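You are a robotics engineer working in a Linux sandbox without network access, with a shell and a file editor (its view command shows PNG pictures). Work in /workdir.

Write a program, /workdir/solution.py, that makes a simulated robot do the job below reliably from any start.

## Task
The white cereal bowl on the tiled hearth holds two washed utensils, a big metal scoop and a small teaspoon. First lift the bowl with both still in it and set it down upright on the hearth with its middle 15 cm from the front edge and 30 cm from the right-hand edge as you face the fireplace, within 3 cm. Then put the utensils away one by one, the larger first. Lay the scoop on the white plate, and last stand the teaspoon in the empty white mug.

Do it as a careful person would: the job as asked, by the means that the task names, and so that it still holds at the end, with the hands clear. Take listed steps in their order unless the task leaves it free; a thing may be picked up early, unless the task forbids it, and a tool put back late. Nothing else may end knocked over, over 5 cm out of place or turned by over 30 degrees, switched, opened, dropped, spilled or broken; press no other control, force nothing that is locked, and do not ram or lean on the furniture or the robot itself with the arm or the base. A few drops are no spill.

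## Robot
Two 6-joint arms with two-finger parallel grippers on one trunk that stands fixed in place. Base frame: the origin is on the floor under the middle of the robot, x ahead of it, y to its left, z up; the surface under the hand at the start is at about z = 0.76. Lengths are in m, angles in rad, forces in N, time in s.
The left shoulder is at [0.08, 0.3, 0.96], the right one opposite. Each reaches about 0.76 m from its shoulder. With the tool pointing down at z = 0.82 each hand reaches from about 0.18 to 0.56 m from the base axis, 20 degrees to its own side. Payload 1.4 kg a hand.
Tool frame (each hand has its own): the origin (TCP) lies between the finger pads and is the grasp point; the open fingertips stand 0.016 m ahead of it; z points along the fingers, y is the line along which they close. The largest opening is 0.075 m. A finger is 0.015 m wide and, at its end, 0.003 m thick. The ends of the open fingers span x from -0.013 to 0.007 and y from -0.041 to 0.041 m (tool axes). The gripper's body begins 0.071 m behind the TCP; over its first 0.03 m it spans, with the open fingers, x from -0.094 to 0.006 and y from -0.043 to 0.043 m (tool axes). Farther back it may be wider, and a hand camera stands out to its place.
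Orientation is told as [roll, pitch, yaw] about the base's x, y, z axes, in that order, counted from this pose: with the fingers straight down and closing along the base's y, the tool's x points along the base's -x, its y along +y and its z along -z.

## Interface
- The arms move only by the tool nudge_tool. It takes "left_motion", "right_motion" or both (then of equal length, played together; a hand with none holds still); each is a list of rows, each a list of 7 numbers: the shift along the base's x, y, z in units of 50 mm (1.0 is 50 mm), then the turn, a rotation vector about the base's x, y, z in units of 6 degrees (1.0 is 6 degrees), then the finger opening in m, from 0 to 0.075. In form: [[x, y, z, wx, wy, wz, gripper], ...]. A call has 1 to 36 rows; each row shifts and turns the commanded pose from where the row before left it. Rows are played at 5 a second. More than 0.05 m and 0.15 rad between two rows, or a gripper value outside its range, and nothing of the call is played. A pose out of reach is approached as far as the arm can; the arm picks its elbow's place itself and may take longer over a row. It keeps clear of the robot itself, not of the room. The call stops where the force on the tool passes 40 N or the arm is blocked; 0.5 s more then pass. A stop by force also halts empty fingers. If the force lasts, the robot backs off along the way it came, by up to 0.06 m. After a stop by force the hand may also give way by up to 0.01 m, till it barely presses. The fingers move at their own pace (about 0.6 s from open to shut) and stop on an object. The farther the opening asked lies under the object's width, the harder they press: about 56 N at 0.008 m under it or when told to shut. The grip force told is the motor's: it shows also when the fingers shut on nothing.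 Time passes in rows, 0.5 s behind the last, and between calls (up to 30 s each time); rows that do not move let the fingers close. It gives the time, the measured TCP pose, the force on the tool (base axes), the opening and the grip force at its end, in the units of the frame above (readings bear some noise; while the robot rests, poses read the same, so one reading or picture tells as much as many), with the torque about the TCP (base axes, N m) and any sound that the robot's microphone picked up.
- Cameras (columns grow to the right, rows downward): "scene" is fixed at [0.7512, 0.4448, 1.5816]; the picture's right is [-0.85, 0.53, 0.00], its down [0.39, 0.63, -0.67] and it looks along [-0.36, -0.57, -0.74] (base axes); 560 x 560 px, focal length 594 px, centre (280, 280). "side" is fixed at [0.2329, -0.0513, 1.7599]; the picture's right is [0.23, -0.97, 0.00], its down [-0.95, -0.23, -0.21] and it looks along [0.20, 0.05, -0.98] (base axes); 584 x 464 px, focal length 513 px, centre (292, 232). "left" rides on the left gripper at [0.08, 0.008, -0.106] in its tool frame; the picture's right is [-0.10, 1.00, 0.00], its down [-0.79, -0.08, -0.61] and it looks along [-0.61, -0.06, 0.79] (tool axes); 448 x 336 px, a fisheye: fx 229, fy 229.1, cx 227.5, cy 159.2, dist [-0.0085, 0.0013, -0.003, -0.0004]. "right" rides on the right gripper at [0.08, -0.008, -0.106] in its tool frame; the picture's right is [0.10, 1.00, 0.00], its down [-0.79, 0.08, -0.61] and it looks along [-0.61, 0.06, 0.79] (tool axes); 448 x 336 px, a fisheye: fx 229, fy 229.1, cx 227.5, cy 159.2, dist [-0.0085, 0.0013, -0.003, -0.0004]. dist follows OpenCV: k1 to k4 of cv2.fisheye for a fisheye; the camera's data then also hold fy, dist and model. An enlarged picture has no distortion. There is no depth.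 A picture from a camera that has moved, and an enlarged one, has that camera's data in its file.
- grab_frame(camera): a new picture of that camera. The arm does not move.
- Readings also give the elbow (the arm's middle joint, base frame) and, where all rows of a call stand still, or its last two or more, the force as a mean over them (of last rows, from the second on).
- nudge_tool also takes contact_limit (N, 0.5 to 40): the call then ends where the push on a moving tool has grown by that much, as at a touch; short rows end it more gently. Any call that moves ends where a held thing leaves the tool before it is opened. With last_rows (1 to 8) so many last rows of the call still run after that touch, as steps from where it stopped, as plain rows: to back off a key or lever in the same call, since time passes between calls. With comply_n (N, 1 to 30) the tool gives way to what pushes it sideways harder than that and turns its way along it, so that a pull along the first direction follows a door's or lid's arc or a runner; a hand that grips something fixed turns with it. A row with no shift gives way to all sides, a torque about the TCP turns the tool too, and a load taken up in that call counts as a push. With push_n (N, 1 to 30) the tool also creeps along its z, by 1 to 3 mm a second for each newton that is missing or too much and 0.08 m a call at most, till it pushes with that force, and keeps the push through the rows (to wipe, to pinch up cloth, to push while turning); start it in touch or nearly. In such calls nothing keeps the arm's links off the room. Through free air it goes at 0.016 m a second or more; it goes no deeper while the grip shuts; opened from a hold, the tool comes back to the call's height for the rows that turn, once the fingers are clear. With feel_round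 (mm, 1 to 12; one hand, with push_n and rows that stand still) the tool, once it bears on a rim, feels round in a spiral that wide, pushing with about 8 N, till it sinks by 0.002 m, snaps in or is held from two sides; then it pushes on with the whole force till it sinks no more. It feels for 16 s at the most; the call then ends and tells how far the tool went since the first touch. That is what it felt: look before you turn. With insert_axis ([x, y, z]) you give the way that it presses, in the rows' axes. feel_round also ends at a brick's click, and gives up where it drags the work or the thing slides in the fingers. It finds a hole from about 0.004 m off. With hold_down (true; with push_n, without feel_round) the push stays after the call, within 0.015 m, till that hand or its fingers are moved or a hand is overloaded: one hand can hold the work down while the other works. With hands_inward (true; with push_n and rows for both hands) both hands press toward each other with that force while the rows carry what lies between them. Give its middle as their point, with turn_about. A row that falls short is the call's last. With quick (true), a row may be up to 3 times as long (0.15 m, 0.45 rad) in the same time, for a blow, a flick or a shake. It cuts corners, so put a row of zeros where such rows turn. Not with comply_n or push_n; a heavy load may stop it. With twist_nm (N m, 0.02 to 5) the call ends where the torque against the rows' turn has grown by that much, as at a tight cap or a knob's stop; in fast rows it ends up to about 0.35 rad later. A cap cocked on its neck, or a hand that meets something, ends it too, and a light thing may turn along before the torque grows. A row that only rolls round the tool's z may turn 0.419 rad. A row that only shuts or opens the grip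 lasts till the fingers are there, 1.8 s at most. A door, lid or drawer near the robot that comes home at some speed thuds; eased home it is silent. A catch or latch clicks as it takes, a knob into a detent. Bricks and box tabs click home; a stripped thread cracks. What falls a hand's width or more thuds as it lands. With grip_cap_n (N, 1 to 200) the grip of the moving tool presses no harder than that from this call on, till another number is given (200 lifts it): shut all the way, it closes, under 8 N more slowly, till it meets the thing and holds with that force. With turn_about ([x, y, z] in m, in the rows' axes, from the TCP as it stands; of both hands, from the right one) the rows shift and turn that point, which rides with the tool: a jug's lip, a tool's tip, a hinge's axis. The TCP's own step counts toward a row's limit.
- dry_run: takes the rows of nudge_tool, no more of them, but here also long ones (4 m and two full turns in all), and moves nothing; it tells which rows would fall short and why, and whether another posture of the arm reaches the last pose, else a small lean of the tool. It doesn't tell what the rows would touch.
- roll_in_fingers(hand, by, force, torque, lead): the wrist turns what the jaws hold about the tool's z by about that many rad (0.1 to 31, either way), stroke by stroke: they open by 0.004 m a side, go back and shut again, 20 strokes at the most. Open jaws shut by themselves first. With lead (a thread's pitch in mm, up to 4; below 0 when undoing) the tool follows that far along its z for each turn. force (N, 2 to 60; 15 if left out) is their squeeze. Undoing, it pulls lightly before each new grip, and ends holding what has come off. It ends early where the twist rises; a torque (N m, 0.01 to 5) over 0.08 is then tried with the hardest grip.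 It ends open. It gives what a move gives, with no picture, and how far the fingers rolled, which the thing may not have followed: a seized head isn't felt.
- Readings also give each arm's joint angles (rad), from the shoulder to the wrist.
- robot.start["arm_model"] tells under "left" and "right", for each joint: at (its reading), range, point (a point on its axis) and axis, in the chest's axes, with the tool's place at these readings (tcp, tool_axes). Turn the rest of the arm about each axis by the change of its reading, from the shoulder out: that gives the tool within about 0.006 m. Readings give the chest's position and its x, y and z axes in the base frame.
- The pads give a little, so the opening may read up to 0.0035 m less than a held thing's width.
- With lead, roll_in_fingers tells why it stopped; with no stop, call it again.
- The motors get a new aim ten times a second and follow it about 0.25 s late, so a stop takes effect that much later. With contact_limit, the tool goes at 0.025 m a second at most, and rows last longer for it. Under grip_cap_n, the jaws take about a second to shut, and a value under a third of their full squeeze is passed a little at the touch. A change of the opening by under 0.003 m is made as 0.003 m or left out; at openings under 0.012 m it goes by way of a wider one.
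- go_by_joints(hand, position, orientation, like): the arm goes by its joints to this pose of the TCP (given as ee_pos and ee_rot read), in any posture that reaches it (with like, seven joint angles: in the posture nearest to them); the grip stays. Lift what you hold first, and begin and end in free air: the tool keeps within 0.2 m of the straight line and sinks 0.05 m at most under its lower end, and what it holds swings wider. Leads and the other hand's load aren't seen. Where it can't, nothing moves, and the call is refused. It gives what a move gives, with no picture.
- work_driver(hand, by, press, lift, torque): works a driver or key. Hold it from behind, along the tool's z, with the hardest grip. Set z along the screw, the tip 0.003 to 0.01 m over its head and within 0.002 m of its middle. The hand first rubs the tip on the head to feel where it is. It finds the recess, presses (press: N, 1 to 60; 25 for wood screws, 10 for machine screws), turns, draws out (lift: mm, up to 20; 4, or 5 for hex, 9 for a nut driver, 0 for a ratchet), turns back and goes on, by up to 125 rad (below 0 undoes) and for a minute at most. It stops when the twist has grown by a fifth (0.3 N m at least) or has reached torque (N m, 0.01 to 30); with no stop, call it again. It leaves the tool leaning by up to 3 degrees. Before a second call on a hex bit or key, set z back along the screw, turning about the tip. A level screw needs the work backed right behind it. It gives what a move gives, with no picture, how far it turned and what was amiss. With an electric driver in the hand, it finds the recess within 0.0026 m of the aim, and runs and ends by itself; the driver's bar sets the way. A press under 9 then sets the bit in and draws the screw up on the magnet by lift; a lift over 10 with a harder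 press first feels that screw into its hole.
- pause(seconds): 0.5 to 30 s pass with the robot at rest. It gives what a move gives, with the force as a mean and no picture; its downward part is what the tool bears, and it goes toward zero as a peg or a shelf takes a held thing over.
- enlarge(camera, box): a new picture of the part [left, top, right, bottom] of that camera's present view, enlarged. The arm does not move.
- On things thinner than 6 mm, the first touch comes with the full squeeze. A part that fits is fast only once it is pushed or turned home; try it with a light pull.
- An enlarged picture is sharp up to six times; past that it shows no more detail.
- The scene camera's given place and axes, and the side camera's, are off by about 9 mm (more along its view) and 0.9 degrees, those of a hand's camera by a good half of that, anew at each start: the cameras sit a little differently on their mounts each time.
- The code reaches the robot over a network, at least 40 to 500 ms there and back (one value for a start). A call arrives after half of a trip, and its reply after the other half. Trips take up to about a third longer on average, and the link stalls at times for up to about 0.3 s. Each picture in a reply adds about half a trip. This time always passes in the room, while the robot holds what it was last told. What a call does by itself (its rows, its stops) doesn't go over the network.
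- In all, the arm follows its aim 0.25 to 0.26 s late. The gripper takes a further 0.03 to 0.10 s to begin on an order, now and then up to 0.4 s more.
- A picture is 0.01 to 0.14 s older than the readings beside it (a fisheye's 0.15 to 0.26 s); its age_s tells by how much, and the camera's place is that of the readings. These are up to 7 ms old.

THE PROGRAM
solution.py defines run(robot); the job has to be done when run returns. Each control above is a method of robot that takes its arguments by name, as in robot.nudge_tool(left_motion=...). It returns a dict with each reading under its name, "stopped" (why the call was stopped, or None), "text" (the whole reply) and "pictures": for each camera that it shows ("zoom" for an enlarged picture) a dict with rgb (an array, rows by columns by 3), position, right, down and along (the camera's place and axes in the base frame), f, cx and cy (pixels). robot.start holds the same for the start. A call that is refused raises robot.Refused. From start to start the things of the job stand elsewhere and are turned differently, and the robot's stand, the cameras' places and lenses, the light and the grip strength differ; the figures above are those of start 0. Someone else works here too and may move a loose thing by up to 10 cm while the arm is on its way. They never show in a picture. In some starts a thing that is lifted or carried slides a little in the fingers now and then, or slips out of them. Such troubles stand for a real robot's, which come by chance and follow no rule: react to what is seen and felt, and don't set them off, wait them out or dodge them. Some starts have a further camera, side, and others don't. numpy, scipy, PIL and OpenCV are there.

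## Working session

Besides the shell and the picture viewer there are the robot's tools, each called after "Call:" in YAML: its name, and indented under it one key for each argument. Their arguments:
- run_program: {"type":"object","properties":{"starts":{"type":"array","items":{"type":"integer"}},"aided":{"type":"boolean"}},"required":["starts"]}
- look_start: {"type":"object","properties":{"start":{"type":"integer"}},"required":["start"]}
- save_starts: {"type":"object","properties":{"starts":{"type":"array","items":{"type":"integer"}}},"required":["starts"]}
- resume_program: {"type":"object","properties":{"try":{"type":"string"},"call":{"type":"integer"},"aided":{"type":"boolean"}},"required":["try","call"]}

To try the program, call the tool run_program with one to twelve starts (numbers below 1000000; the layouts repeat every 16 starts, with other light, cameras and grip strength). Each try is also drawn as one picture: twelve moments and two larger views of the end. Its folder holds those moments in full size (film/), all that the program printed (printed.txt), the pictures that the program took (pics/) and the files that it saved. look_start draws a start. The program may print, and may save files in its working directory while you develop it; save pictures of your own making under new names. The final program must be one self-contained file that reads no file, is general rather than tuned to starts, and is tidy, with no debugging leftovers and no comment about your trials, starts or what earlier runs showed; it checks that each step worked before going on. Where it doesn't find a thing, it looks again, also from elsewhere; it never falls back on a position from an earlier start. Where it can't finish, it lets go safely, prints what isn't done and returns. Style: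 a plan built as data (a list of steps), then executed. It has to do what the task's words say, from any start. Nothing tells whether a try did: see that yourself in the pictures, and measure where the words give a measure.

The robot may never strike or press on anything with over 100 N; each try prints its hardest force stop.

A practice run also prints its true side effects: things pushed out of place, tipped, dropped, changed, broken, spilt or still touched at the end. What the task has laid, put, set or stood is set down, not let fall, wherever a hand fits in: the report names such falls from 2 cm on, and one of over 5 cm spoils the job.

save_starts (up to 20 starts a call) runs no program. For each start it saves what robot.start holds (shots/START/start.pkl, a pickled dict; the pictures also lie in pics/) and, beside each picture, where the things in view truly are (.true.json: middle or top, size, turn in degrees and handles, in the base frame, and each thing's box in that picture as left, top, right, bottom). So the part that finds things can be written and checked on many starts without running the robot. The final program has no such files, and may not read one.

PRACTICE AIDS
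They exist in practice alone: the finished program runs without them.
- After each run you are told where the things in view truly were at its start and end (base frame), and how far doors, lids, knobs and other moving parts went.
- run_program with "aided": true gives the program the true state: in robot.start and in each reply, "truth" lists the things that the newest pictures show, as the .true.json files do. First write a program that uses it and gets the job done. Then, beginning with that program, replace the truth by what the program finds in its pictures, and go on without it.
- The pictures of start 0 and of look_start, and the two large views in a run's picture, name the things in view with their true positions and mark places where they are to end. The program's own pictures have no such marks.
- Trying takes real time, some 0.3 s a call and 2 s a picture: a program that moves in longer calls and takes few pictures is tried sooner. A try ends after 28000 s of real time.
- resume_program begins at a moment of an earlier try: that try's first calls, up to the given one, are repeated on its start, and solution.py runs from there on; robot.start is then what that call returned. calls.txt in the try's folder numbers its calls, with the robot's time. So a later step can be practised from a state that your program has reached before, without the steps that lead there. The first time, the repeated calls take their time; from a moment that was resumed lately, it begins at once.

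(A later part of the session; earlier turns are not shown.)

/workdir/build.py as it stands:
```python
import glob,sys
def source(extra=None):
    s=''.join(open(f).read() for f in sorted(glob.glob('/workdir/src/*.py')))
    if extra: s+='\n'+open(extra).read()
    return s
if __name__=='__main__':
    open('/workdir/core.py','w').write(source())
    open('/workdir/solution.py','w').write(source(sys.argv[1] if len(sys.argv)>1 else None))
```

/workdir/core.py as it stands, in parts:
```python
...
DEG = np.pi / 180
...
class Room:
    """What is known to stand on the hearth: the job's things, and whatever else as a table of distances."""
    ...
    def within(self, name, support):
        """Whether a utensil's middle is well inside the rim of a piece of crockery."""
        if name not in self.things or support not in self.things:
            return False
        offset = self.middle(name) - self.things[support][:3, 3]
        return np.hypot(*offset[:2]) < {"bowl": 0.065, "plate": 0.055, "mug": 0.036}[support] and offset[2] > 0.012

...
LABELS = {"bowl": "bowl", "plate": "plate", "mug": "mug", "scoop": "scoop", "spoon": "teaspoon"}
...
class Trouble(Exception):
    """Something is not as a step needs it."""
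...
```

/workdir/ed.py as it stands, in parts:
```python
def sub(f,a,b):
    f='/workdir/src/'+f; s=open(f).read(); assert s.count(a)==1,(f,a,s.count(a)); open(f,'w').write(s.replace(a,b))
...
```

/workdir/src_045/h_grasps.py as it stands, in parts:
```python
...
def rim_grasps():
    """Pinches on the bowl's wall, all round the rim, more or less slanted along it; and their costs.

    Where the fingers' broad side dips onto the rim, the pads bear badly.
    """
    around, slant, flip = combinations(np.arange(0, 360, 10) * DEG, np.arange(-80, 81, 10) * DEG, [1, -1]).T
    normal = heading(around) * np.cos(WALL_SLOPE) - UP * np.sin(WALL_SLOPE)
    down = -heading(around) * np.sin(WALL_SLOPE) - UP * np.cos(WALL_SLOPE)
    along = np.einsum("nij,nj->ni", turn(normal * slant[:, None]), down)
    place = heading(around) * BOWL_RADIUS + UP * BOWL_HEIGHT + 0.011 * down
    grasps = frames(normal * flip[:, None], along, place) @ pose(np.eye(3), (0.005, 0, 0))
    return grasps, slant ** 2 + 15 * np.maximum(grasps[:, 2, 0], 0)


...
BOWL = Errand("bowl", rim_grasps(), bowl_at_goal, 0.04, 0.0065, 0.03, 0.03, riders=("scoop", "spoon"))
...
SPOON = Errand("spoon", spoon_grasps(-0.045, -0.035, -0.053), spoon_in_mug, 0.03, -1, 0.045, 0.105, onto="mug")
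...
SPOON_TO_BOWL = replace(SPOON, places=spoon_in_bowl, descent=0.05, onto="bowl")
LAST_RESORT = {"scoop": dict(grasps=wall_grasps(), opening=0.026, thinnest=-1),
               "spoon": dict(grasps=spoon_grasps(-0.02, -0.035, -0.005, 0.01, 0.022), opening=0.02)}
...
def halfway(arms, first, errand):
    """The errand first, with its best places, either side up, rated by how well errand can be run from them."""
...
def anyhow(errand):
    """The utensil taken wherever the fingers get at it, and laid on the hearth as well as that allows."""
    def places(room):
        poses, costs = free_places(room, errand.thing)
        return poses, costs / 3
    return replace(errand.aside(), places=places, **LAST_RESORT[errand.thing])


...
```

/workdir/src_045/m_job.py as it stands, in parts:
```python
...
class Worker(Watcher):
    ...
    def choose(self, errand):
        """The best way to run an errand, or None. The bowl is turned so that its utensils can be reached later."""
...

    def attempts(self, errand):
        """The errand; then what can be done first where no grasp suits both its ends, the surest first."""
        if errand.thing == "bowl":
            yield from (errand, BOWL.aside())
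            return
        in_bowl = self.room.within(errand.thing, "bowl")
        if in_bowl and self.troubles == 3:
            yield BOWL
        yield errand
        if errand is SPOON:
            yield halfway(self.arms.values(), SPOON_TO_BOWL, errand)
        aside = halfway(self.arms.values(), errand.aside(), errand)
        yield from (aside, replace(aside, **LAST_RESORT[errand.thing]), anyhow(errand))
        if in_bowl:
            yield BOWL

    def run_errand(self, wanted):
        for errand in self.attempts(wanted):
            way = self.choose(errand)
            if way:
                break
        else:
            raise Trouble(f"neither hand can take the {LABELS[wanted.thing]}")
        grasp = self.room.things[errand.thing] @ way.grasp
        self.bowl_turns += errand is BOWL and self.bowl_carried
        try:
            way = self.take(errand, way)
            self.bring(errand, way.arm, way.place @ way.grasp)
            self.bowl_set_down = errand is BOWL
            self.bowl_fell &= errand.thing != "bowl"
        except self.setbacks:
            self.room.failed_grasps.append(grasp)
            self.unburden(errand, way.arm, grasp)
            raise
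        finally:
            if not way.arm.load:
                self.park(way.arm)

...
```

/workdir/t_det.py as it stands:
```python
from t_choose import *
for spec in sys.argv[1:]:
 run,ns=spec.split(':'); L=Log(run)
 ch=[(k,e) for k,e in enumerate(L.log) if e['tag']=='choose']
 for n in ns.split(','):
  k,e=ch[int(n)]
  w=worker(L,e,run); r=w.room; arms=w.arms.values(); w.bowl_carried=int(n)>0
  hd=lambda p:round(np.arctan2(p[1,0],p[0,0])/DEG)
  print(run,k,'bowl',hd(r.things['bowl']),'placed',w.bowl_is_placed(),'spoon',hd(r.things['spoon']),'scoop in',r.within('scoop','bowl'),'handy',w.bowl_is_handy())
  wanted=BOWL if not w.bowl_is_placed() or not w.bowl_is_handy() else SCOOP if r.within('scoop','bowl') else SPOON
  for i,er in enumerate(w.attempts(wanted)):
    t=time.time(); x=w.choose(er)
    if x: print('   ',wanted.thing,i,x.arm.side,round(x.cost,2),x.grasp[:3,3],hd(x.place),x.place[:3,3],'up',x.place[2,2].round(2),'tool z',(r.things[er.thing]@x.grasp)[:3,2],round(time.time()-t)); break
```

```bash
cd /workdir; cat > /tmp/e.py <<'E'
from ed import *
sub('h_grasps.py','''    Where the fingers' broad side dips onto the rim, the pads bear badly.
''','''    Where the fingers lie nearly along the rim, or their broad side dips onto it, the pads bear badly.
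''')
sub('h_grasps.py','''    return grasps, slant ** 2 + 15 * np.maximum(grasps[:, 2, 0], 0)''','''    return grasps, slant ** 2 + 25 * np.maximum(np.abs(slant) - 50 * DEG, 0) + 15 * np.maximum(grasps[:, 2, 0], 0)''')
s=open('src/m_job.py').read()
a=s.index('    def attempts(self, errand):'); b=s.index('        grasp = self.room.things[errand.thing] @ way.grasp\n        self.bowl_turns')
s=s[:a]+'''    def attempts(self, errand):
        """Groups of errands, the surest first: this one, then what can be done before it if no grasp suits it.

        Where trouble comes again and again, a turn of the bowl gives the hands another approach.
        """
        if errand.thing == "bowl":
            yield from ([errand], [BOWL.aside()])
            return
        arms, turn_bowl = self.arms.values(), [BOWL] * self.room.within(errand.thing, "bowl")
        aside = halfway(arms, errand.aside(), errand)
        yield turn_bowl * (self.troubles == 3)
        yield [errand]
        yield [aside] + [halfway(arms, SPOON_TO_BOWL, errand)] * (errand is SPOON)
        yield [replace(aside, **LAST_RESORT[errand.thing])]
        yield [anyhow(errand)]
        yield turn_bowl

    def run_errand(self, wanted):
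        for errands in self.attempts(wanted):
            options = [(errand, way) for errand in errands for way in [self.choose(errand)] if way]
            if options:
                break
        else:
            raise Trouble(f"neither hand can take the {LABELS[wanted.thing]}")
        errand, way = min(options, key=lambda option: option[1].cost)
'''+s[b:]
open('src/m_job.py','w').write(s)
E
python /tmp/e.py; python build.py dbgmix.py; python - <<'E'
s=open('/workdir/t_det.py').read()
s=s.replace("for i,er in enumerate(w.attempts(wanted)):\n    t=time.time(); x=w.choose(er)\n","for i,ers in enumerate(w.attempts(wanted)):\n    t=time.time(); o=[(x,er) for er in ers for x in [w.choose(er)] if x]; x,er=min(o,key=lambda p:p[0].cost,default=(None,None))\n    if len(o)>1: print([p[0].cost for p in o])\n")
open('/workdir/t_det.py','w').write(s)
E
grep -c "" t_det.py; OMP_NUM_THREADS=1 python t_det.py 044_start67:0 044_start83:0 044_start99:0 044_start195:0 045_start115:0 045_start131:0 043_start147:0 039_start105:0 043_start138:0,3 038_start100:3; python -c "
from core import *
print(type(Room().within('a','b')))"
```

```text
14
044_start67 28 bowl 0 placed False spoon -19 scoop in True handy True
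    bowl 0 left 11.77 [-0.015 -0.067  0.054] -91 [ 0.625 -0.059  0.76 ] up 1.0 tool z [ 0.794  0.094 -0.6  ] 15
044_start83 25 bowl 0 placed False spoon -48 scoop in True handy True
    bowl 0 left 11.33 [-0.015 -0.067  0.054] -90 [ 0.632 -0.073  0.76 ] up 1.0 tool z [ 0.794  0.094 -0.6  ] 14
044_start99 25 bowl 0 placed False spoon -44 scoop in True handy True
    bowl 0 left 10.19 [-0.037 -0.057  0.054] -31 [ 0.637 -0.069  0.76 ] up 1.0 tool z [ 0.779 -0.184 -0.6  ] 15
044_start195 27 bowl 0 placed False spoon -48 scoop in True handy True
    bowl 0 left 7.78 [-0.015 -0.067  0.054] -90 [ 0.617 -0.08   0.76 ] up 1.0 tool z [ 0.794  0.094 -0.6  ] 13
<class 'bool'>Traceback (most recent call last):
  File "/workdir/t_det.py", line 9, in <module>
    print(run,k,'bowl',hd(r.things['bowl']),'placed',w.bowl_is_placed(),'spoon',hd(r.things['spoon']),'scoop in',r.within('scoop','bowl'),'handy',w.bowl_is_handy())
                                                                                   ~~~~~~~~^^^^^^^^^
KeyError: 'spoon'
```

```bash
cd /workdir; cat > /tmp/e.py <<'E'
from ed import *
sub('m_job.py','''        arms, turn_bowl = self.arms.values(), [BOWL] * self.room.within(errand.thing, "bowl")
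''','''        arms, turn_bowl = self.arms.values(), [BOWL] if self.room.within(errand.thing, "bowl") else []
''')
sub('m_job.py','''        yield turn_bowl * (self.troubles == 3)
''','''        if self.troubles == 3:
            yield turn_bowl
''')
sub('m_job.py','''        yield [aside] + [halfway(arms, SPOON_TO_BOWL, errand)] * (errand is SPOON)
''','''        yield [aside, halfway(arms, SPOON_TO_BOWL, errand)] if errand is SPOON else [aside]
''')
E
python /tmp/e.py; python build.py dbgmix.py; sed -i "s/hd(r.things\['spoon'\])/hd(r.things.get('spoon',np.eye(4)))/" t_det.py; OMP_NUM_THREADS=1 python t_det.py 045_start115:0,8,11 045_start131:0 043_start147:0 039_start105:0 043_start138:0,3 038_start100:3 044_start179:5
```

```text
045_start115 28 bowl 0 placed False spoon 0 scoop in True handy True
    bowl 0 left 7.68 [-0.015 -0.067  0.054] -90 [ 0.633 -0.062  0.76 ] up 1.0 tool z [ 0.794  0.094 -0.6  ] 10
045_start115 199 bowl -120 placed True spoon -137 scoop in False handy True
[np.float64(5.6498148998182165), np.float64(6.898517216236687)]
    spoon 1 right 5.65 [-0.029 -0.003  0.013] -60 [ 0.45  -0.     0.774] up 1.0 tool z [ 0.829  0.317 -0.46 ] 8
045_start115 306 bowl -120 placed True spoon -106 scoop in False handy True
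    spoon 0 right 4.67 [-0.033 -0.006  0.014] -90 [0.505 0.152 0.837] up 0.21 tool z [ 0.666  0.367 -0.649] 0
045_start131 25 bowl 0 placed False spoon -45 scoop in True handy True
    bowl 0 left 10.55 [-0.015 -0.067  0.054] -90 [ 0.64  -0.074  0.76 ] up 1.0 tool z [ 0.794  0.094 -0.6  ] 15
043_start147 26 bowl 0 placed False spoon -45 scoop in True handy True
    bowl 0 left 9.7 [-0.015 -0.067  0.054] -90 [ 0.642 -0.068  0.76 ] up 1.0 tool z [ 0.794  0.094 -0.6  ] 14
039_start105 27 bowl 0 placed False spoon 0 scoop in True handy True
    bowl 0 right 8.44 [-0.026 -0.063  0.054] 14 [ 0.396 -0.308  0.76 ] up 1.0 tool z [ 0.875 -0.128 -0.467] 15
043_start138 29 bowl 0 placed False spoon 149 scoop in True handy True
    bowl 0 left 4.81 [-0.067 -0.016  0.055] -119 [ 0.577 -0.001  0.76 ] up 1.0 tool z [ 0.219  0.546 -0.809] 17
043_start138 148 bowl -119 placed True spoon -165 scoop in False handy True
[np.float64(5.077554928459753), np.float64(5.781664873972321)]
    spoon 1 right 5.08 [-0.035  0.     0.003] -60 [0.4   0.05  0.781] up 1.0 tool z [ 0.656  0.264 -0.707] 13
038_start100 123 bowl -59 placed True spoon -153 scoop in False handy True
[np.float64(3.914066269741194), np.float64(3.26677394416733)]
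    spoon 1 right 3.27 [-0.031 -0.003  0.014] -135 [ 0.517 -0.177  0.805] up 0.89 tool z [ 0.338 -0.115 -0.934] 11
044_start179 182 bowl 73 placed True spoon 30 scoop in False handy True
    spoon 1 right 4.27 [-0.051  0.     0.014] 0 [0.5   0.05  0.766] up 1.0 tool z [ 0.571  0.114 -0.813] 10
```

```bash
cd /workdir; python build.py; rm -rf src_046; cp -r src src_046; awk 'length>120' solution.py | wc -l; wc -l solution.py; python -m pyflakes solution.py 2>&1 | head; grep -n "truth\|open(\|pickle\|_T\b" solution.py | head; sed -n 1,40p solution.py
```

```text
0
2327 solution.py
python3.13: No module named pyflakes
"""Carry the cereal bowl to its place on the hearth, lay the scoop on the plate, stand the teaspoon in the mug.

The joints between the hearth's tiles tell where every camera, and so each hand, truly is. The things are found by
laying their outlines on the pictures' edges. The job is the list PLAN, at the end of this file: the robot looks, runs
the errand of the first step that isn't done, and looks again.
"""
import contextlib
import copy
from dataclasses import dataclass, replace
from typing import Callable

import cv2
import numpy as np
from scipy import ndimage
from scipy.optimize import least_squares
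from scipy.spatial import cKDTree
from scipy.spatial.transform import Rotation

# -------------------------------------------------------------------------------------------- geometry

UP = np.array([0.0, 0.0, 1.0])
DEG = np.pi / 180


def unit(v):
    v = np.asarray(v, float)
    return v / (np.linalg.norm(v, axis=-1, keepdims=True) + 1e-12)


def heading(angle):
    """Level unit vectors for the given angles."""
    angle = np.asarray(angle, float)
    return np.stack([np.cos(angle), np.sin(angle), 0 * angle], -1)


def turn(vector):
    """Rotation matrices of rotation vectors."""
    vector = np.asarray(vector, float)
    return Rotation.from_rotvec(vector.reshape(-1, 3)).as_matrix().reshape(vector.shape + (3,))
```

Call:
run_program:
  starts: [200,201,202,203,204,205,206,207,208,209,210,211]

```text
start 200: the program ran to its end; ended at 354 s after 149 calls; force stops 0; side effects: none; picture: runs/046_start200/film.png
truly, at the start (base frame, m): cereal bowl middle [0.709, 0.03, 0.794], turned -90.0 degrees; hearth front strip top [0.395, 0.45, 0.76], turned -90.0 degrees; popcorn scoop middle [0.734, 0.026, 0.841], turned -77.0 degrees; side plate middle [0.46, 0.301, 0.77], turned 161.0 degrees; teaspoon middle [0.709, 0.029, 0.824], turned -90.0 degrees; mug middle [0.335, 0.068, 0.807], turned 127.0 degrees; tumbler middle [0.61, -0.25, 0.806], turned -90.0 degrees; salt shaker middle [0.689, -0.11, 0.804], turned -90.0 degrees; popcorn bowl middle [0.715, 0.587, 0.825], turned -90.0 degrees
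truly, at the end (base frame, m): cereal bowl middle [0.399, -0.202, 0.794], turned -175.0 degrees; hearth front strip top [0.395, 0.45, 0.76], turned -90.0 degrees; popcorn scoop middle [0.483, 0.288, 0.79], turned -44.0 degrees; side plate middle [0.46, 0.301, 0.77], turned 161.0 degrees; teaspoon middle [0.356, 0.072, 0.83], turned -131.0 degrees; mug middle [0.335, 0.068, 0.807], turned 127.0 degrees
truly, parts that move: orange can ring pull turns from 0 (shut) to 100 (open) degrees: -0 at the start, -0 to -0 on the way, -0 at the end; cassette slot flap turns from 0 (shut) to 90 (open) degrees: -0 at the start, -0 to -0 on the way, -0 at the end; sound switch slides from 0 (shut) to 7 (open) mm: 0 at the start, 0 to 0 on the way, 0 at the end; repeat switch slides from 0 (shut) to 7 (open) mm: 0 at the start, 0 to 0 on the way, 0 at the end; recorder pause button slides from 0 (shut) to 2 (open) mm: -0 at the start, -0 to -0 on the way, -0 at the end; recorder counter reset button slides from 0 (shut) to 2 (open) mm: -0 at the start, -0 to -0 on the way, -0 at the end; recorder stop button slides from 0 (shut) to 2 (open) mm: -0 at the start, -0 to -0 on the way, -0 at the end; recorder record button slides from 0 (shut) to 2 (open) mm: -0 at the start, -0 to -0 on the way, -0 at the end
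Trouble: the bowl doesn't come up with the fingers.
All done.

start 201: the program ran to its end; ended at 322 s after 136 calls; force stops 0; side effects: none; picture: runs/046_start201/film.png
truly, at the start (base frame, m): cereal bowl middle [0.718, -0.07, 0.794], turned -90.0 degrees; hearth front strip top [0.395, 0.35, 0.76], turned -90.0 degrees; popcorn scoop middle [0.743, -0.074, 0.841], turned -77.0 degrees; side plate middle [0.524, 0.219, 0.77], turned -9.0 degrees; teaspoon middle [0.718, -0.071, 0.824], turned -90.0 degrees; mug middle [0.401, -0.011, 0.807], turned -65.0 degrees; tumbler middle [0.61, -0.35, 0.806], turned -90.0 degrees; salt shaker middle [0.698, -0.21, 0.804], turned -90.0 degrees; popcorn bowl middle [0.715, 0.487, 0.825], turned -90.0 degrees
truly, at the end (base frame, m): cereal bowl middle [0.396, -0.297, 0.794], turned -55.0 degrees; hearth front strip top [0.395, 0.35, 0.76], turned -90.0 degrees; popcorn scoop middle [0.536, 0.199, 0.791], turned -72.0 degrees; side plate middle [0.524, 0.219, 0.77], turned -9.0 degrees; teaspoon middle [0.388, 0.028, 0.832], turned -80.0 degrees; mug middle [0.401, -0.011, 0.807], turned -65.0 degrees; tumbler middle [0.61, -0.35, 0.806], turned -90.0 degrees
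truly, parts that move: orange can ring pull turns from 0 (shut) to 100 (open) degrees: -0 at the start, -0 to -0 on the way, -0 at the end; cassette slot flap turns from 0 (shut) to 90 (open) degrees: -0 at the start, -0 to -0 on the way, -0 at the end; selector sixth input button slides from 0 (shut) to 3 (open) mm: -0 at the start, -0 to -0 on the way, -0 at the end; selector fifth input button slides from 0 (shut) to 3 (open) mm: -0 at the start, -0 to -0 on the way, -0 at the end; selector fourth input button slides from 0 (shut) to 3 (open) mm: -0 at the start, -0 to -0 on the way, -0 at the end; tracking knob turns from -90 (shut) to 90 (open) degrees: -0 at the start, -0 to -0 on the way, -0 at the end; recorder fast forward button slides from 0 (shut) to 2 (open) mm: -0 at the start, -0 to -0 on the way, -0 at the end; recorder play button slides from 0 (shut) to 2 (open) mm: -0 at the start, -0 to -0 on the way, -0 at the end
All done.

start 202: the program ran to its end; ended at 311 s after 139 calls; force stops 0; side effects: none; picture: runs/046_start202/film.png
truly, at the start (base frame, m): cereal bowl middle [0.687, 0.447, 0.794], turned -45.0 degrees; hearth front strip top [0.103, 0.456, 0.76], turned -45.0 degrees; popcorn scoop middle [0.708, 0.462, 0.841], turned -32.0 degrees; side plate middle [0.461, 0.503, 0.77], turned -45.0 degrees; teaspoon middle [0.688, 0.446, 0.824], turned -45.0 degrees; mug middle [0.45, 0.199, 0.807], turned -143.0 degrees; popcorn bowl middle [0.232, 0.779, 0.825], turned -45.0 degrees; orange can ring pull middle [0.518, 0.704, 0.888], turned to -0.0 degrees (shut 0.0, open 100.0); orange drink can middle [0.515, 0.702, 0.825], turned -63.0 degrees
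truly, at the end (base frame, m): cereal bowl middle [0.559, -0.002, 0.794], turned -121.0 degrees; popcorn scoop middle [0.49, 0.503, 0.79], turned -27.0 degrees; side plate middle [0.461, 0.503, 0.77], turned -45.0 degrees; teaspoon middle [0.443, 0.206, 0.832], turned 11.0 degrees; mug middle [0.451, 0.201, 0.807], turned -146.0 degrees; popcorn bowl middle [0.232, 0.779, 0.825], turned -45.0 degrees; orange can ring pull middle [0.518, 0.704, 0.888], turned to -0.0 degrees (shut 0.0, open 100.0); orange drink can middle [0.515, 0.702, 0.825], turned -63.0 degrees; cassette slot flap middle [0.548, 0.866, 0.959], turned to -0.0 degrees (shut 0.0, open 90.0)
truly, parts that move: orange can ring pull turns from 0 (shut) to 100 (open) degrees: -0 at the start, -0 to -0 on the way, -0 at the end; cassette slot flap turns from 0 (shut) to 90 (open) degrees: -0 at the start, -0 to -0 on the way, -0 at the end; selector sixth input button slides from 0 (shut) to 3 (open) mm: -0 at the start, -0 to -0 on the way, -0 at the end; tracking knob turns from -90 (shut) to 90 (open) degrees: -0 at the start, -0 to -0 on the way, -0 at the end; selector fifth input button slides from 0 (shut) to 3 (open) mm: -0 at the start, -0 to -0 on the way, -0 at the end; selector fourth input button slides from 0 (shut) to 3 (open) mm: -0 at the start, -0 to -0 on the way, -0 at the end; selector third input button slides from 0 (shut) to 3 (open) mm: -0 at the start, -0 to -0 on the way, -0 at the end; selector second input button slides from 0 (shut) to 3 (open) mm: -0 at the start, -0 to -0 on the way, -0 at the end
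All done.

start 203: the program ran to its end; ended at 285 s after 125 calls; force stops 0; side effects: none; picture: runs/046_start203/film.png
truly, at the start (base frame, m): cereal bowl middle [0.698, 0.03, 0.794], turned -90.0 degrees; hearth front strip top [0.395, 0.45, 0.76], turned -90.0 degrees; popcorn scoop middle [0.721, 0.027, 0.841], turned -79.0 degrees; side plate middle [0.454, 0.301, 0.77], turned -156.0 degrees; teaspoon middle [0.698, 0.029, 0.824], turned -90.0 degrees; mug middle [0.405, 0.011, 0.807], turned -62.0 degrees; tumbler middle [0.61, -0.25, 0.806], turned -90.0 degrees; salt shaker middle [0.678, -0.11, 0.804], turned -90.0 degrees; popcorn bowl middle [0.715, 0.587, 0.825], turned -90.0 degrees
truly, at the end (base frame, m): cereal bowl middle [0.397, -0.202, 0.794], turned 176.0 degrees; hearth front strip top [0.395, 0.45, 0.76], turned -90.0 degrees; popcorn scoop middle [0.476, 0.281, 0.789], turned -55.0 degrees; side plate middle [0.454, 0.301, 0.77], turned -156.0 degrees; teaspoon middle [0.414, 0.024, 0.828], turned -177.0 degrees; mug middle [0.405, 0.011, 0.807], turned -62.0 degrees
truly, parts that move: orange can ring pull turns from 0 (shut) to 100 (open) degrees: -0 at the start, -0 to -0 on the way, -0 at the end; sound switch slides from 0 (shut) to 7 (open) mm: 0 at the start, 0 to 0 on the way, 0 at the end; repeat switch slides from 0 (shut) to 7 (open) mm: 0 at the start, 0 to 0 on the way, 0 at the end; key lock switch slides from 0 (shut) to 7 (open) mm: 0 at the start, 0 to 0 on the way, 0 at the end; recorder pause button slides from 0 (shut) to 2 (open) mm: -0 at the start, -0 to -0 on the way, -0 at the end; recorder counter reset button slides from 0 (shut) to 2 (open) mm: -0 at the start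, -0 to -0 on the way, -0 at the end
All done.

start 204: the program ran to its end; ended at 277 s after 128 calls; force stops 0; side effects: none; picture: runs/046_start204/film.png
truly, at the start (base frame, m): cereal bowl middle [0.54, -0.07, 0.794], turned -90.0 degrees; hearth front strip top [0.395, 0.35, 0.76], turned -90.0 degrees; popcorn scoop middle [0.565, -0.074, 0.841], turned -77.0 degrees; side plate middle [0.478, 0.18, 0.77], turned -121.0 degrees; teaspoon middle [0.54, -0.071, 0.824], turned -90.0 degrees; mug middle [0.288, -0.116, 0.807], turned 106.0 degrees; salt shaker middle [0.52, -0.21, 0.804], turned -90.0 degrees; tumbler middle [0.61, -0.35, 0.806], turned -90.0 degrees; popcorn bowl middle [0.715, 0.487, 0.825], turned -90.0 degrees
truly, at the end (base frame, m): cereal bowl middle [0.397, -0.298, 0.794], turned -46.0 degrees; hearth front strip top [0.395, 0.35, 0.76], turned -90.0 degrees; popcorn scoop middle [0.5, 0.162, 0.788], turned -40.0 degrees; side plate middle [0.478, 0.18, 0.77], turned -121.0 degrees; teaspoon middle [0.299, -0.109, 0.832], turned -115.0 degrees; mug middle [0.288, -0.116, 0.807], turned 106.0 degrees; tumbler middle [0.61, -0.35, 0.806], turned -90.0 degrees
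truly, parts that move: cassette slot flap turns from 0 (shut) to 90 (open) degrees: -0 at the start, -0 to -0 on the way, -0 at the end; orange can ring pull turns from 0 (shut) to 100 (open) degrees: -0 at the start, -0 to -0 on the way, -0 at the end; sound switch slides from 0 (shut) to 7 (open) mm: 0 at the start, 0 to 0 on the way, 0 at the end; recorder stop button slides from 0 (shut) to 2 (open) mm: -0 at the start, -0 to -0 on the way, -0 at the end; recorder fast forward button slides from 0 (shut) to 2 (open) mm: -0 at the start, -0 to -0 on the way, -0 at the end; recorder counter reset button slides from 0 (shut) to 2 (open) mm: -0 at the start, -0 to -0 on the way, -0 at the end
All done.

start 205: the program ran to its end; ended at 632 s after 247 calls; force stops 0; side effects: none; picture: runs/046_start205/film.png
truly, at the start (base frame, m): cereal bowl middle [0.61, 0.013, 0.794], turned -90.0 degrees; hearth front strip top [0.395, 0.35, 0.76], turned -90.0 degrees; popcorn scoop middle [0.635, 0.01, 0.841], turned -77.0 degrees; side plate middle [0.402, 0.298, 0.77], turned -169.0 degrees; teaspoon middle [0.61, 0.012, 0.824], turned -90.0 degrees; mug middle [0.38, -0.065, 0.807], turned -135.0 degrees; tumbler middle [0.61, -0.35, 0.806], turned -90.0 degrees; salt shaker middle [0.59, -0.127, 0.804], turned -90.0 degrees; popcorn bowl middle [0.715, 0.487, 0.825], turned -90.0 degrees
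truly, at the end (base frame, m): cereal bowl middle [0.4, -0.308, 0.794], turned 1.0 degrees; hearth front strip top [0.395, 0.35, 0.76], turned -90.0 degrees; popcorn scoop middle [0.365, 0.3, 0.788], turned 178.0 degrees; side plate middle [0.402, 0.298, 0.77], turned -169.0 degrees; teaspoon middle [0.408, -0.035, 0.832], turned -126.0 degrees; mug middle [0.38, -0.065, 0.807], turned -136.0 degrees; tumbler middle [0.61, -0.35, 0.806], turned -90.0 degrees
truly, parts that move: orange can ring pull turns from 0 (shut) to 100 (open) degrees: -0 at the start, -0 to -0 on the way, -0 at the end; recorder pause button slides from 0 (shut) to 2 (open) mm: -0 at the start, -0 to -0 on the way, -0 at the end; recorder record button slides from 0 (shut) to 2 (open) mm: -0 at the start, -0 to -0 on the way, -0 at the end; cassette slot flap turns from 0 (shut) to 90 (open) degrees: -0 at the start, -0 to -0 on the way, -0 at the end; selector sixth input button slides from 0 (shut) to 3 (open) mm: -0 at the start, -0 to -0 on the way, -0 at the end; recorder stop button slides from 0 (shut) to 2 (open) mm: -0 at the start, -0 to -0 on the way, -0 at the end; recorder fast forward button slides from 0 (shut) to 2 (open) mm: -0 at the start, -0 to -0 on the way, -0 at the end
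Trouble: the bowl is out of the fingers.
All done.

start 206: the program ran to its end; ended at 295 s after 131 calls; force stops 0; side effects: none; picture: runs/046_start206/film.png
truly, at the start (base frame, m): cereal bowl middle [0.66, 0.015, 0.794], turned -90.0 degrees; hearth front strip top [0.445, 0.4, 0.76], turned -90.0 degrees; popcorn scoop middle [0.685, 0.011, 0.841], turned -77.0 degrees; side plate middle [0.425, 0.187, 0.77], turned 88.0 degrees; teaspoon middle [0.66, 0.014, 0.824], turned -90.0 degrees; mug middle [0.41, -0.01, 0.807], turned -48.0 degrees; tumbler middle [0.66, -0.3, 0.806], turned -90.0 degrees; salt shaker middle [0.64, -0.125, 0.804], turned -90.0 degrees; popcorn bowl middle [0.765, 0.537, 0.825], turned -90.0 degrees
truly, at the end (base frame, m): cereal bowl middle [0.447, -0.252, 0.794], turned 172.0 degrees; hearth front strip top [0.445, 0.4, 0.76], turned -90.0 degrees; popcorn scoop middle [0.417, 0.187, 0.792], turned -134.0 degrees; side plate middle [0.425, 0.187, 0.77], turned 88.0 degrees; teaspoon middle [0.415, 0.002, 0.83], turned -174.0 degrees; mug middle [0.41, -0.01, 0.807], turned -48.0 degrees
truly, parts that move: orange can ring pull turns from 0 (shut) to 100 (open) degrees: -0 at the start, -0 to -0 on the way, -0 at the end
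All done.

start 207: the program ran to its end; ended at 277 s after 127 calls; force stops 0; side effects: none; picture: runs/046_start207/film.png
truly, at the start (base frame, m): cereal bowl middle [0.669, 0.03, 0.794], turned -90.0 degrees; hearth front strip top [0.495, 0.45, 0.76], turned -90.0 degrees; popcorn scoop middle [0.694, 0.026, 0.841], turned -77.0 degrees; side plate middle [0.539, 0.282, 0.77], turned -136.0 degrees; teaspoon middle [0.669, 0.029, 0.824], turned -90.0 degrees; mug middle [0.403, 0.008, 0.807], turned -97.0 degrees; salt shaker middle [0.649, -0.11, 0.804], turned -90.0 degrees; tumbler middle [0.71, -0.25, 0.806], turned -90.0 degrees
truly, at the end (base frame, m): cereal bowl middle [0.501, -0.195, 0.794], turned -105.0 degrees; hearth front strip top [0.495, 0.45, 0.76], turned -90.0 degrees; popcorn scoop middle [0.556, 0.255, 0.789], turned -71.0 degrees; side plate middle [0.539, 0.282, 0.77], turned -136.0 degrees; teaspoon middle [0.411, 0.047, 0.83], turned -84.0 degrees; mug middle [0.403, 0.008, 0.807], turned -97.0 degrees
truly, parts that move: orange can ring pull turns from 0 (shut) to 100 (open) degrees: -0 at the start, -0 to -0 on the way, -0 at the end
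All done.

start 208: the program ran to its end; ended at 286 s after 131 calls; force stops 0; side effects: none; picture: runs/046_start208/film.png
truly, at the start (base frame, m): cereal bowl middle [0.66, -0.076, 0.794], turned -90.0 degrees; hearth front strip top [0.445, 0.4, 0.76], turned -90.0 degrees; popcorn scoop middle [0.684, -0.079, 0.841], turned -78.0 degrees; side plate middle [0.493, 0.152, 0.77], turned -157.0 degrees; teaspoon middle [0.66, -0.077, 0.824], turned -90.0 degrees; mug middle [0.404, -0.06, 0.807], turned -5.0 degrees; salt shaker middle [0.64, -0.216, 0.804], turned -90.0 degrees; tumbler middle [0.66, -0.3, 0.806], turned -90.0 degrees; popcorn bowl middle [0.765, 0.537, 0.825], turned -90.0 degrees
truly, at the end (base frame, m): cereal bowl middle [0.447, -0.245, 0.794], turned -115.0 degrees; hearth front strip top [0.445, 0.4, 0.76], turned -90.0 degrees; popcorn scoop middle [0.51, 0.133, 0.79], turned -58.0 degrees; side plate middle [0.493, 0.152, 0.77], turned -157.0 degrees; teaspoon middle [0.397, -0.045, 0.829], turned -131.0 degrees; mug middle [0.404, -0.06, 0.807], turned -5.0 degrees
truly, parts that move: orange can ring pull turns from 0 (shut) to 100 (open) degrees: -0 at the start, -0 to -0 on the way, -0 at the end
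All done.

start 209: the program ran to its end; ended at 340 s after 131 calls; force stops 0; side effects: none; picture: runs/046_start209/film.png
truly, at the start (base frame, m): cereal bowl middle [0.66, 0.088, 0.794], turned -90.0 degrees; hearth front strip top [0.445, 0.4, 0.76], turned -90.0 degrees; popcorn scoop middle [0.683, 0.085, 0.841], turned -79.0 degrees; side plate middle [0.448, 0.282, 0.77], turned 81.0 degrees; teaspoon middle [0.66, 0.087, 0.824], turned -90.0 degrees; mug middle [0.399, 0.035, 0.807], turned 134.0 degrees; tumbler middle [0.66, -0.3, 0.806], turned -90.0 degrees; salt shaker middle [0.64, -0.052, 0.804], turned -90.0 degrees; popcorn bowl middle [0.765, 0.537, 0.825], turned -90.0 degrees
truly, at the end (base frame, m): cereal bowl middle [0.451, -0.255, 0.794], turned -159.0 degrees; hearth front strip top [0.445, 0.4, 0.76], turned -90.0 degrees; popcorn scoop middle [0.435, 0.274, 0.792], turned -135.0 degrees; side plate middle [0.448, 0.282, 0.77], turned 81.0 degrees; teaspoon middle [0.43, 0.02, 0.83], turned 179.0 degrees; mug middle [0.399, 0.035, 0.807], turned 134.0 degrees
truly, parts that move: orange can ring pull turns from 0 (shut) to 100 (open) degrees: -0 at the start, -0 to -0 on the way, -0 at the end
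All done.

start 210: the program ran to its end; ended at 327 s after 138 calls; force stops 0; side effects: none; picture: runs/046_start210/film.png
truly, at the start (base frame, m): cereal bowl middle [0.578, -0.02, 0.794], turned -90.0 degrees; hearth front strip top [0.445, 0.4, 0.76], turned -90.0 degrees; popcorn scoop middle [0.604, -0.024, 0.841], turned -76.0 degrees; side plate middle [0.43, 0.258, 0.77], turned -139.0 degrees; teaspoon middle [0.578, -0.021, 0.824], turned -90.0 degrees; mug middle [0.382, -0.032, 0.807], turned 75.0 degrees; salt shaker middle [0.558, -0.16, 0.804], turned -90.0 degrees; tumbler middle [0.66, -0.3, 0.806], turned -90.0 degrees; popcorn bowl middle [0.765, 0.537, 0.825], turned -90.0 degrees
truly, at the end (base frame, m): cereal bowl middle [0.45, -0.247, 0.794], turned -27.0 degrees; hearth front strip top [0.445, 0.4, 0.76], turned -90.0 degrees; popcorn scoop middle [0.452, 0.242, 0.788], turned -40.0 degrees; side plate middle [0.43, 0.258, 0.77], turned -139.0 degrees; teaspoon middle [0.371, -0.028, 0.831], turned -77.0 degrees; mug middle [0.382, -0.032, 0.807], turned 75.0 degrees
truly, parts that move: orange can ring pull turns from 0 (shut) to 100 (open) degrees: -0 at the start, -0 to -0 on the way, -0 at the end
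All done.

start 211: the program ran to its end; ended at 396 s after 171 calls; force stops 0; side effects: none; picture: runs/046_start211/film.png
truly, at the start (base frame, m): cereal bowl middle [0.744, 0.362, 0.794], turned -45.0 degrees; hearth front strip top [0.173, 0.385, 0.76], turned -45.0 degrees; popcorn scoop middle [0.765, 0.378, 0.841], turned -31.0 degrees; side plate middle [0.518, 0.419, 0.77], turned -45.0 degrees; teaspoon middle [0.745, 0.361, 0.824], turned -45.0 degrees; mug middle [0.491, 0.135, 0.807], turned -167.0 degrees; orange can ring pull middle [0.589, 0.633, 0.888], turned to -0.0 degrees (shut 0.0, open 100.0); orange drink can middle [0.586, 0.631, 0.825], turned -63.0 degrees; popcorn bowl middle [0.303, 0.709, 0.825], turned -45.0 degrees; salt shaker middle [0.829, 0.249, 0.804], turned -45.0 degrees
truly, at the end (base frame, m): cereal bowl middle [0.638, -0.069, 0.794], turned -135.0 degrees; hearth front strip top [0.173, 0.385, 0.76], turned -45.0 degrees; popcorn scoop middle [0.508, 0.441, 0.792], turned -23.0 degrees; side plate middle [0.518, 0.419, 0.77], turned -45.0 degrees; teaspoon middle [0.485, 0.132, 0.834], turned 30.0 degrees; mug middle [0.491, 0.135, 0.807], turned -167.0 degrees; popcorn bowl middle [0.303, 0.709, 0.825], turned -45.0 degrees; orange can ring pull middle [0.589, 0.633, 0.888], turned to -0.0 degrees (shut 0.0, open 100.0); orange drink can middle [0.586, 0.631, 0.825], turned -63.0 degrees; recorder fast forward button middle [0.579, 0.773, 0.841], slid to -0.0 (shut 0.0, open 0.002); tracking knob middle [0.502, 0.882, 0.933], turned to -0.0 degrees (shut -90.0, open 90.0); recorder eject button middle [0.547, 0.836, 0.873], slid to -0.0 (shut 0.0, open 0.002); selector sixth input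 button middle [0.551, 0.86, 1.016], slid to -0.0 (shut 0.0, open 0.003); selector fifth input button middle [0.54, 0.872, 1.016], slid to -0.0 (shut 0.0, open 0.003); selector fourth input button middle [0.528, 0.884, 1.016], slid to -0.0 (shut 0.0, open 0.003); selector third input button middle [0.516, 0.895, 1.016], slid to -0.0 (shut 0.0, open 0.003)
truly, parts that move: orange can ring pull turns from 0 (shut) to 100 (open) degrees: -0 at the start, -0 to -0 on the way, -0 at the end; sound switch slides from 0 (shut) to 7 (open) mm: 0 at the start, 0 to 0 on the way, 0 at the end; repeat switch slides from 0 (shut) to 7 (open) mm: 0 at the start, 0 to 0 on the way, 0 at the end; key lock switch slides from 0 (shut) to 7 (open) mm: 0 at the start, 0 to 0 on the way, 0 at the end; cassette slot flap turns from 0 (shut) to 90 (open) degrees: -0 at the start, -0 to -0 on the way, -0 at the end; television power button slides from 0 (shut) to 3 (open) mm: -0 at the start, -0 to -0 on the way, -0 at the end; recorder fast forward button slides from 0 (shut) to 2 (open) mm: -0 at the start, -0 to -0 on the way, -0 at the end; tracking knob turns from -90 (shut) to 90 (open) degrees: -0 at the start, -0 to -0 on the way, -0 at the end
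All done.
```

```bash
cd /workdir; ls runs | tail -20; cat runs/046_start205/printed.txt; cat runs/046_start200/printed.txt; md5sum solution.py; wc -l solution.py
```

```text
044_start195
044_start67
044_start83
044_start99
045_start115
045_start131
045_start179
045_start195
046_start200
046_start201
046_start202
046_start203
046_start204
046_start205
046_start206
046_start207
046_start208
046_start209
046_start210
046_start211
Trouble: the bowl is out of the fingers.
All done.
Trouble: the bowl doesn't come up with the fingers.
All done.
cc14ce19c9610a469164899f9c2128fb  solution.py
2327 solution.py
```

View /workdir/runs/046_start205/film.png

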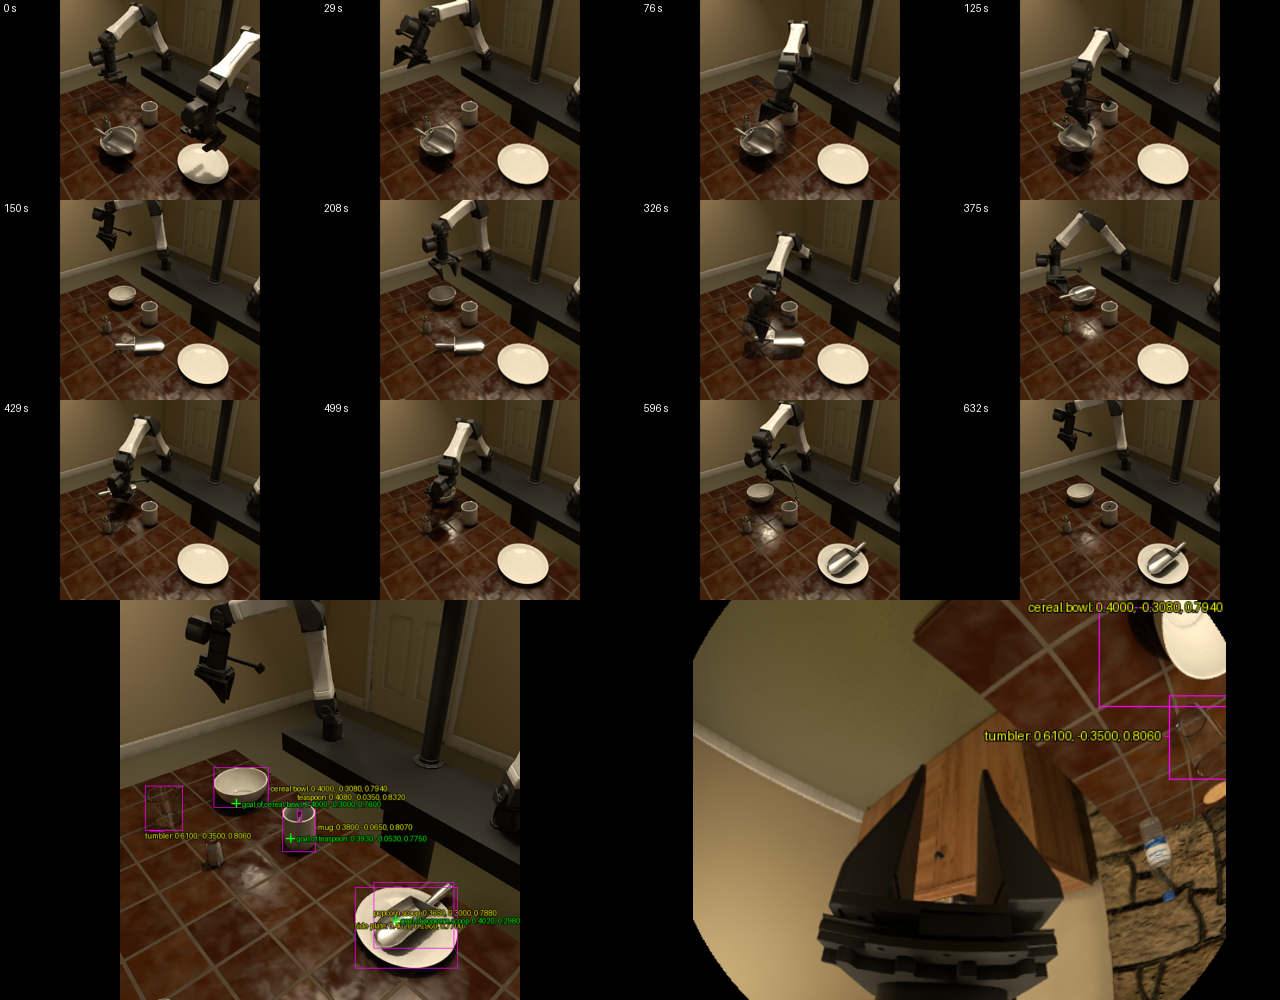

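```bash
cd /workdir; ls runs/046_start205 runs/046_start205/film; ls runs/046_start205/pics | wc -l; cut -c1-220 runs/046_start205/calls.txt | sed -n 1,140p
```

```text
runs/046_start205:
calls.txt
film
film.png
pics
printed.txt
solution.py

runs/046_start205/film:
00_0s.png
01_29s.png
02_76s.png
03_125s.png
04_150s.png
05_208s.png
06_326s.png
07_375s.png
08_429s.png
09_499s.png
10_596s.png
11_632s.png
282
1 1.8 s nudge_tool
2 3.5 s nudge_tool
3 3.7 s grab_frame
4 8.6 s nudge_tool
5 8.8 s grab_frame
6 16.0 s nudge_tool
7 16.1 s grab_frame
8 20.9 s nudge_tool
9 22.6 s nudge_tool
10 24.3 s nudge_tool
11 24.5 s grab_frame
12 29.4 s nudge_tool
13 29.6 s grab_frame
14 36.9 s nudge_tool
15 37.0 s grab_frame
16 41.9 s nudge_tool
17 42.1 s grab_frame
18 42.4 s grab_frame
19 56.9 s enlarge
20 57.2 s enlarge
21 63.3 s grab_frame
22 63.6 s grab_frame
23 65.0 s enlarge
24 65.3 s enlarge
25 76.0 s nudge_tool
26 76.2 s grab_frame
27 82.7 s nudge_tool
28 107.0 s nudge_tool
29 107.2 s grab_frame
30 107.5 s enlarge
31 107.8 s enlarge
32 109.9 s nudge_tool
33 112.0 s nudge_tool
34 114.1 s nudge_tool
35 116.2 s nudge_tool
36 119.3 s nudge_tool
37 124.6 s nudge_tool
38 124.8 s grab_frame
39 125.1 s enlarge
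40 125.4 s enlarge
41 125.7 s grab_frame
42 126.0 s grab_frame
43 135.3 s nudge_tool
44 140.7 s nudge_tool
45 141.6 s go_by_joints
46 143.9 s nudge_tool
47 146.4 s nudge_tool
48 149.3 s nudge_tool
49 149.5 s grab_frame
50 149.8 s grab_frame
51 154.2 s nudge_tool
52 154.4 s grab_frame
53 157.8 s nudge_tool
54 159.8 s enlarge
55 160.1 s enlarge
56 168.5 s nudge_tool
57 168.7 s grab_frame
58 172.0 s nudge_tool
59 172.2 s enlarge
60 172.5 s enlarge
61 180.8 s enlarge
62 181.0 s enlarge
63 207.7 s nudge_tool
64 207.9 s grab_frame
65 211.2 s nudge_tool
66 211.5 s enlarge
67 211.8 s enlarge
68 221.3 s nudge_tool
69 221.6 s grab_frame
70 224.9 s nudge_tool
71 225.1 s enlarge
72 225.4 s enlarge
73 238.5 s nudge_tool
74 238.6 s grab_frame
75 243.5 s nudge_tool
76 243.7 s enlarge
77 244.1 s enlarge
78 252.5 s enlarge
79 252.8 s enlarge
80 282.6 s nudge_tool
81 282.8 s grab_frame
82 289.7 s nudge_tool
83 289.9 s enlarge
84 290.1 s enlarge
85 305.2 s nudge_tool
86 305.4 s grab_frame
87 305.7 s enlarge
88 306.0 s enlarge
89 308.7 s nudge_tool
90 310.8 s nudge_tool
91 312.9 s nudge_tool
92 315.0 s nudge_tool
93 316.5 s nudge_tool
94 318.1 s nudge_tool
95 321.2 s nudge_tool
96 326.1 s nudge_tool
97 326.3 s grab_frame
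98 326.6 s enlarge
99 326.8 s enlarge
100 327.1 s grab_frame
101 327.4 s grab_frame
102 342.9 s nudge_tool
103 343.1 s grab_frame
104 343.5 s enlarge
105 343.8 s enlarge
106 344.1 s grab_frame
107 344.4 s grab_frame
108 354.7 s nudge_tool
109 354.9 s grab_frame
110 355.2 s enlarge
111 355.5 s enlarge
112 355.8 s grab_frame
113 356.0 s grab_frame
114 365.9 s nudge_tool
115 368.0 s nudge_tool
116 370.1 s nudge_tool
117 371.6 s nudge_tool
118 373.3 s nudge_tool
119 375.2 s nudge_tool
120 377.5 s nudge_tool
121 380.6 s nudge_tool
122 380.9 s grab_frame
123 381.2 s grab_frame
124 385.5 s nudge_tool
125 385.7 s grab_frame
126 389.0 s nudge_tool
127 390.9 s enlarge
128 391.2 s enlarge
129 391.9 s enlarge
130 392.1 s enlarge
131 406.0 s nudge_tool
132 406.2 s grab_frame
133 406.5 s enlarge
134 406.8 s enlarge
135 410.6 s nudge_tool
136 412.7 s nudge_tool
137 414.8 s nudge_tool
138 417.2 s nudge_tool
139 418.6 s nudge_tool
140 420.1 s nudge_tool
```

```bash
cd /workdir; wc -l src/*.py; cat ev.sh; ./ev.sh 046_start205 2>&1 | head -40
```

```text
   227 src/a_geom.py
   120 src/b_tiles.py
   166 src/c_shapes.py
    84 src/d_kin.py
    57 src/e_body.py
   227 src/f_arm.py
   144 src/g_room.py
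   297 src/h_grasps.py
    99 src/i_sight.py
   312 src/j_find.py
    62 src/k_hearth.py
   219 src/l_watch.py
   313 src/m_job.py
  2327 total
#!/bin/bash
# notable events
for r in "$@"; do echo "== $r"; grep "TROUBLE\|STOP\|SOUND\|> search\|> peer\|< choose\|fingers 0.0 \|> set_down\|END\|NOT PLACED\|Traceback" runs/$r/log.txt | grep -v "TROUBLE in run" | sed 's/^\[\([0-9]*\) t=[0-9]*\] */\1 /; s/find_//; s/ grasp\[.*place/ /; s/\[[-0-9. ]*\]//; s/hand view \[[0-9]*\]//; s/doubt.*//; s/< choose //; s/> //; s/fingers 0.0 //; s/ dip.*//; s/(0[-0-9. ]*hd/ hd/' | cut -c1-110 | tr '\n' ';' ; echo; done
== 046_start205
grep: runs/046_start205/log.txt: No such file or directory
```

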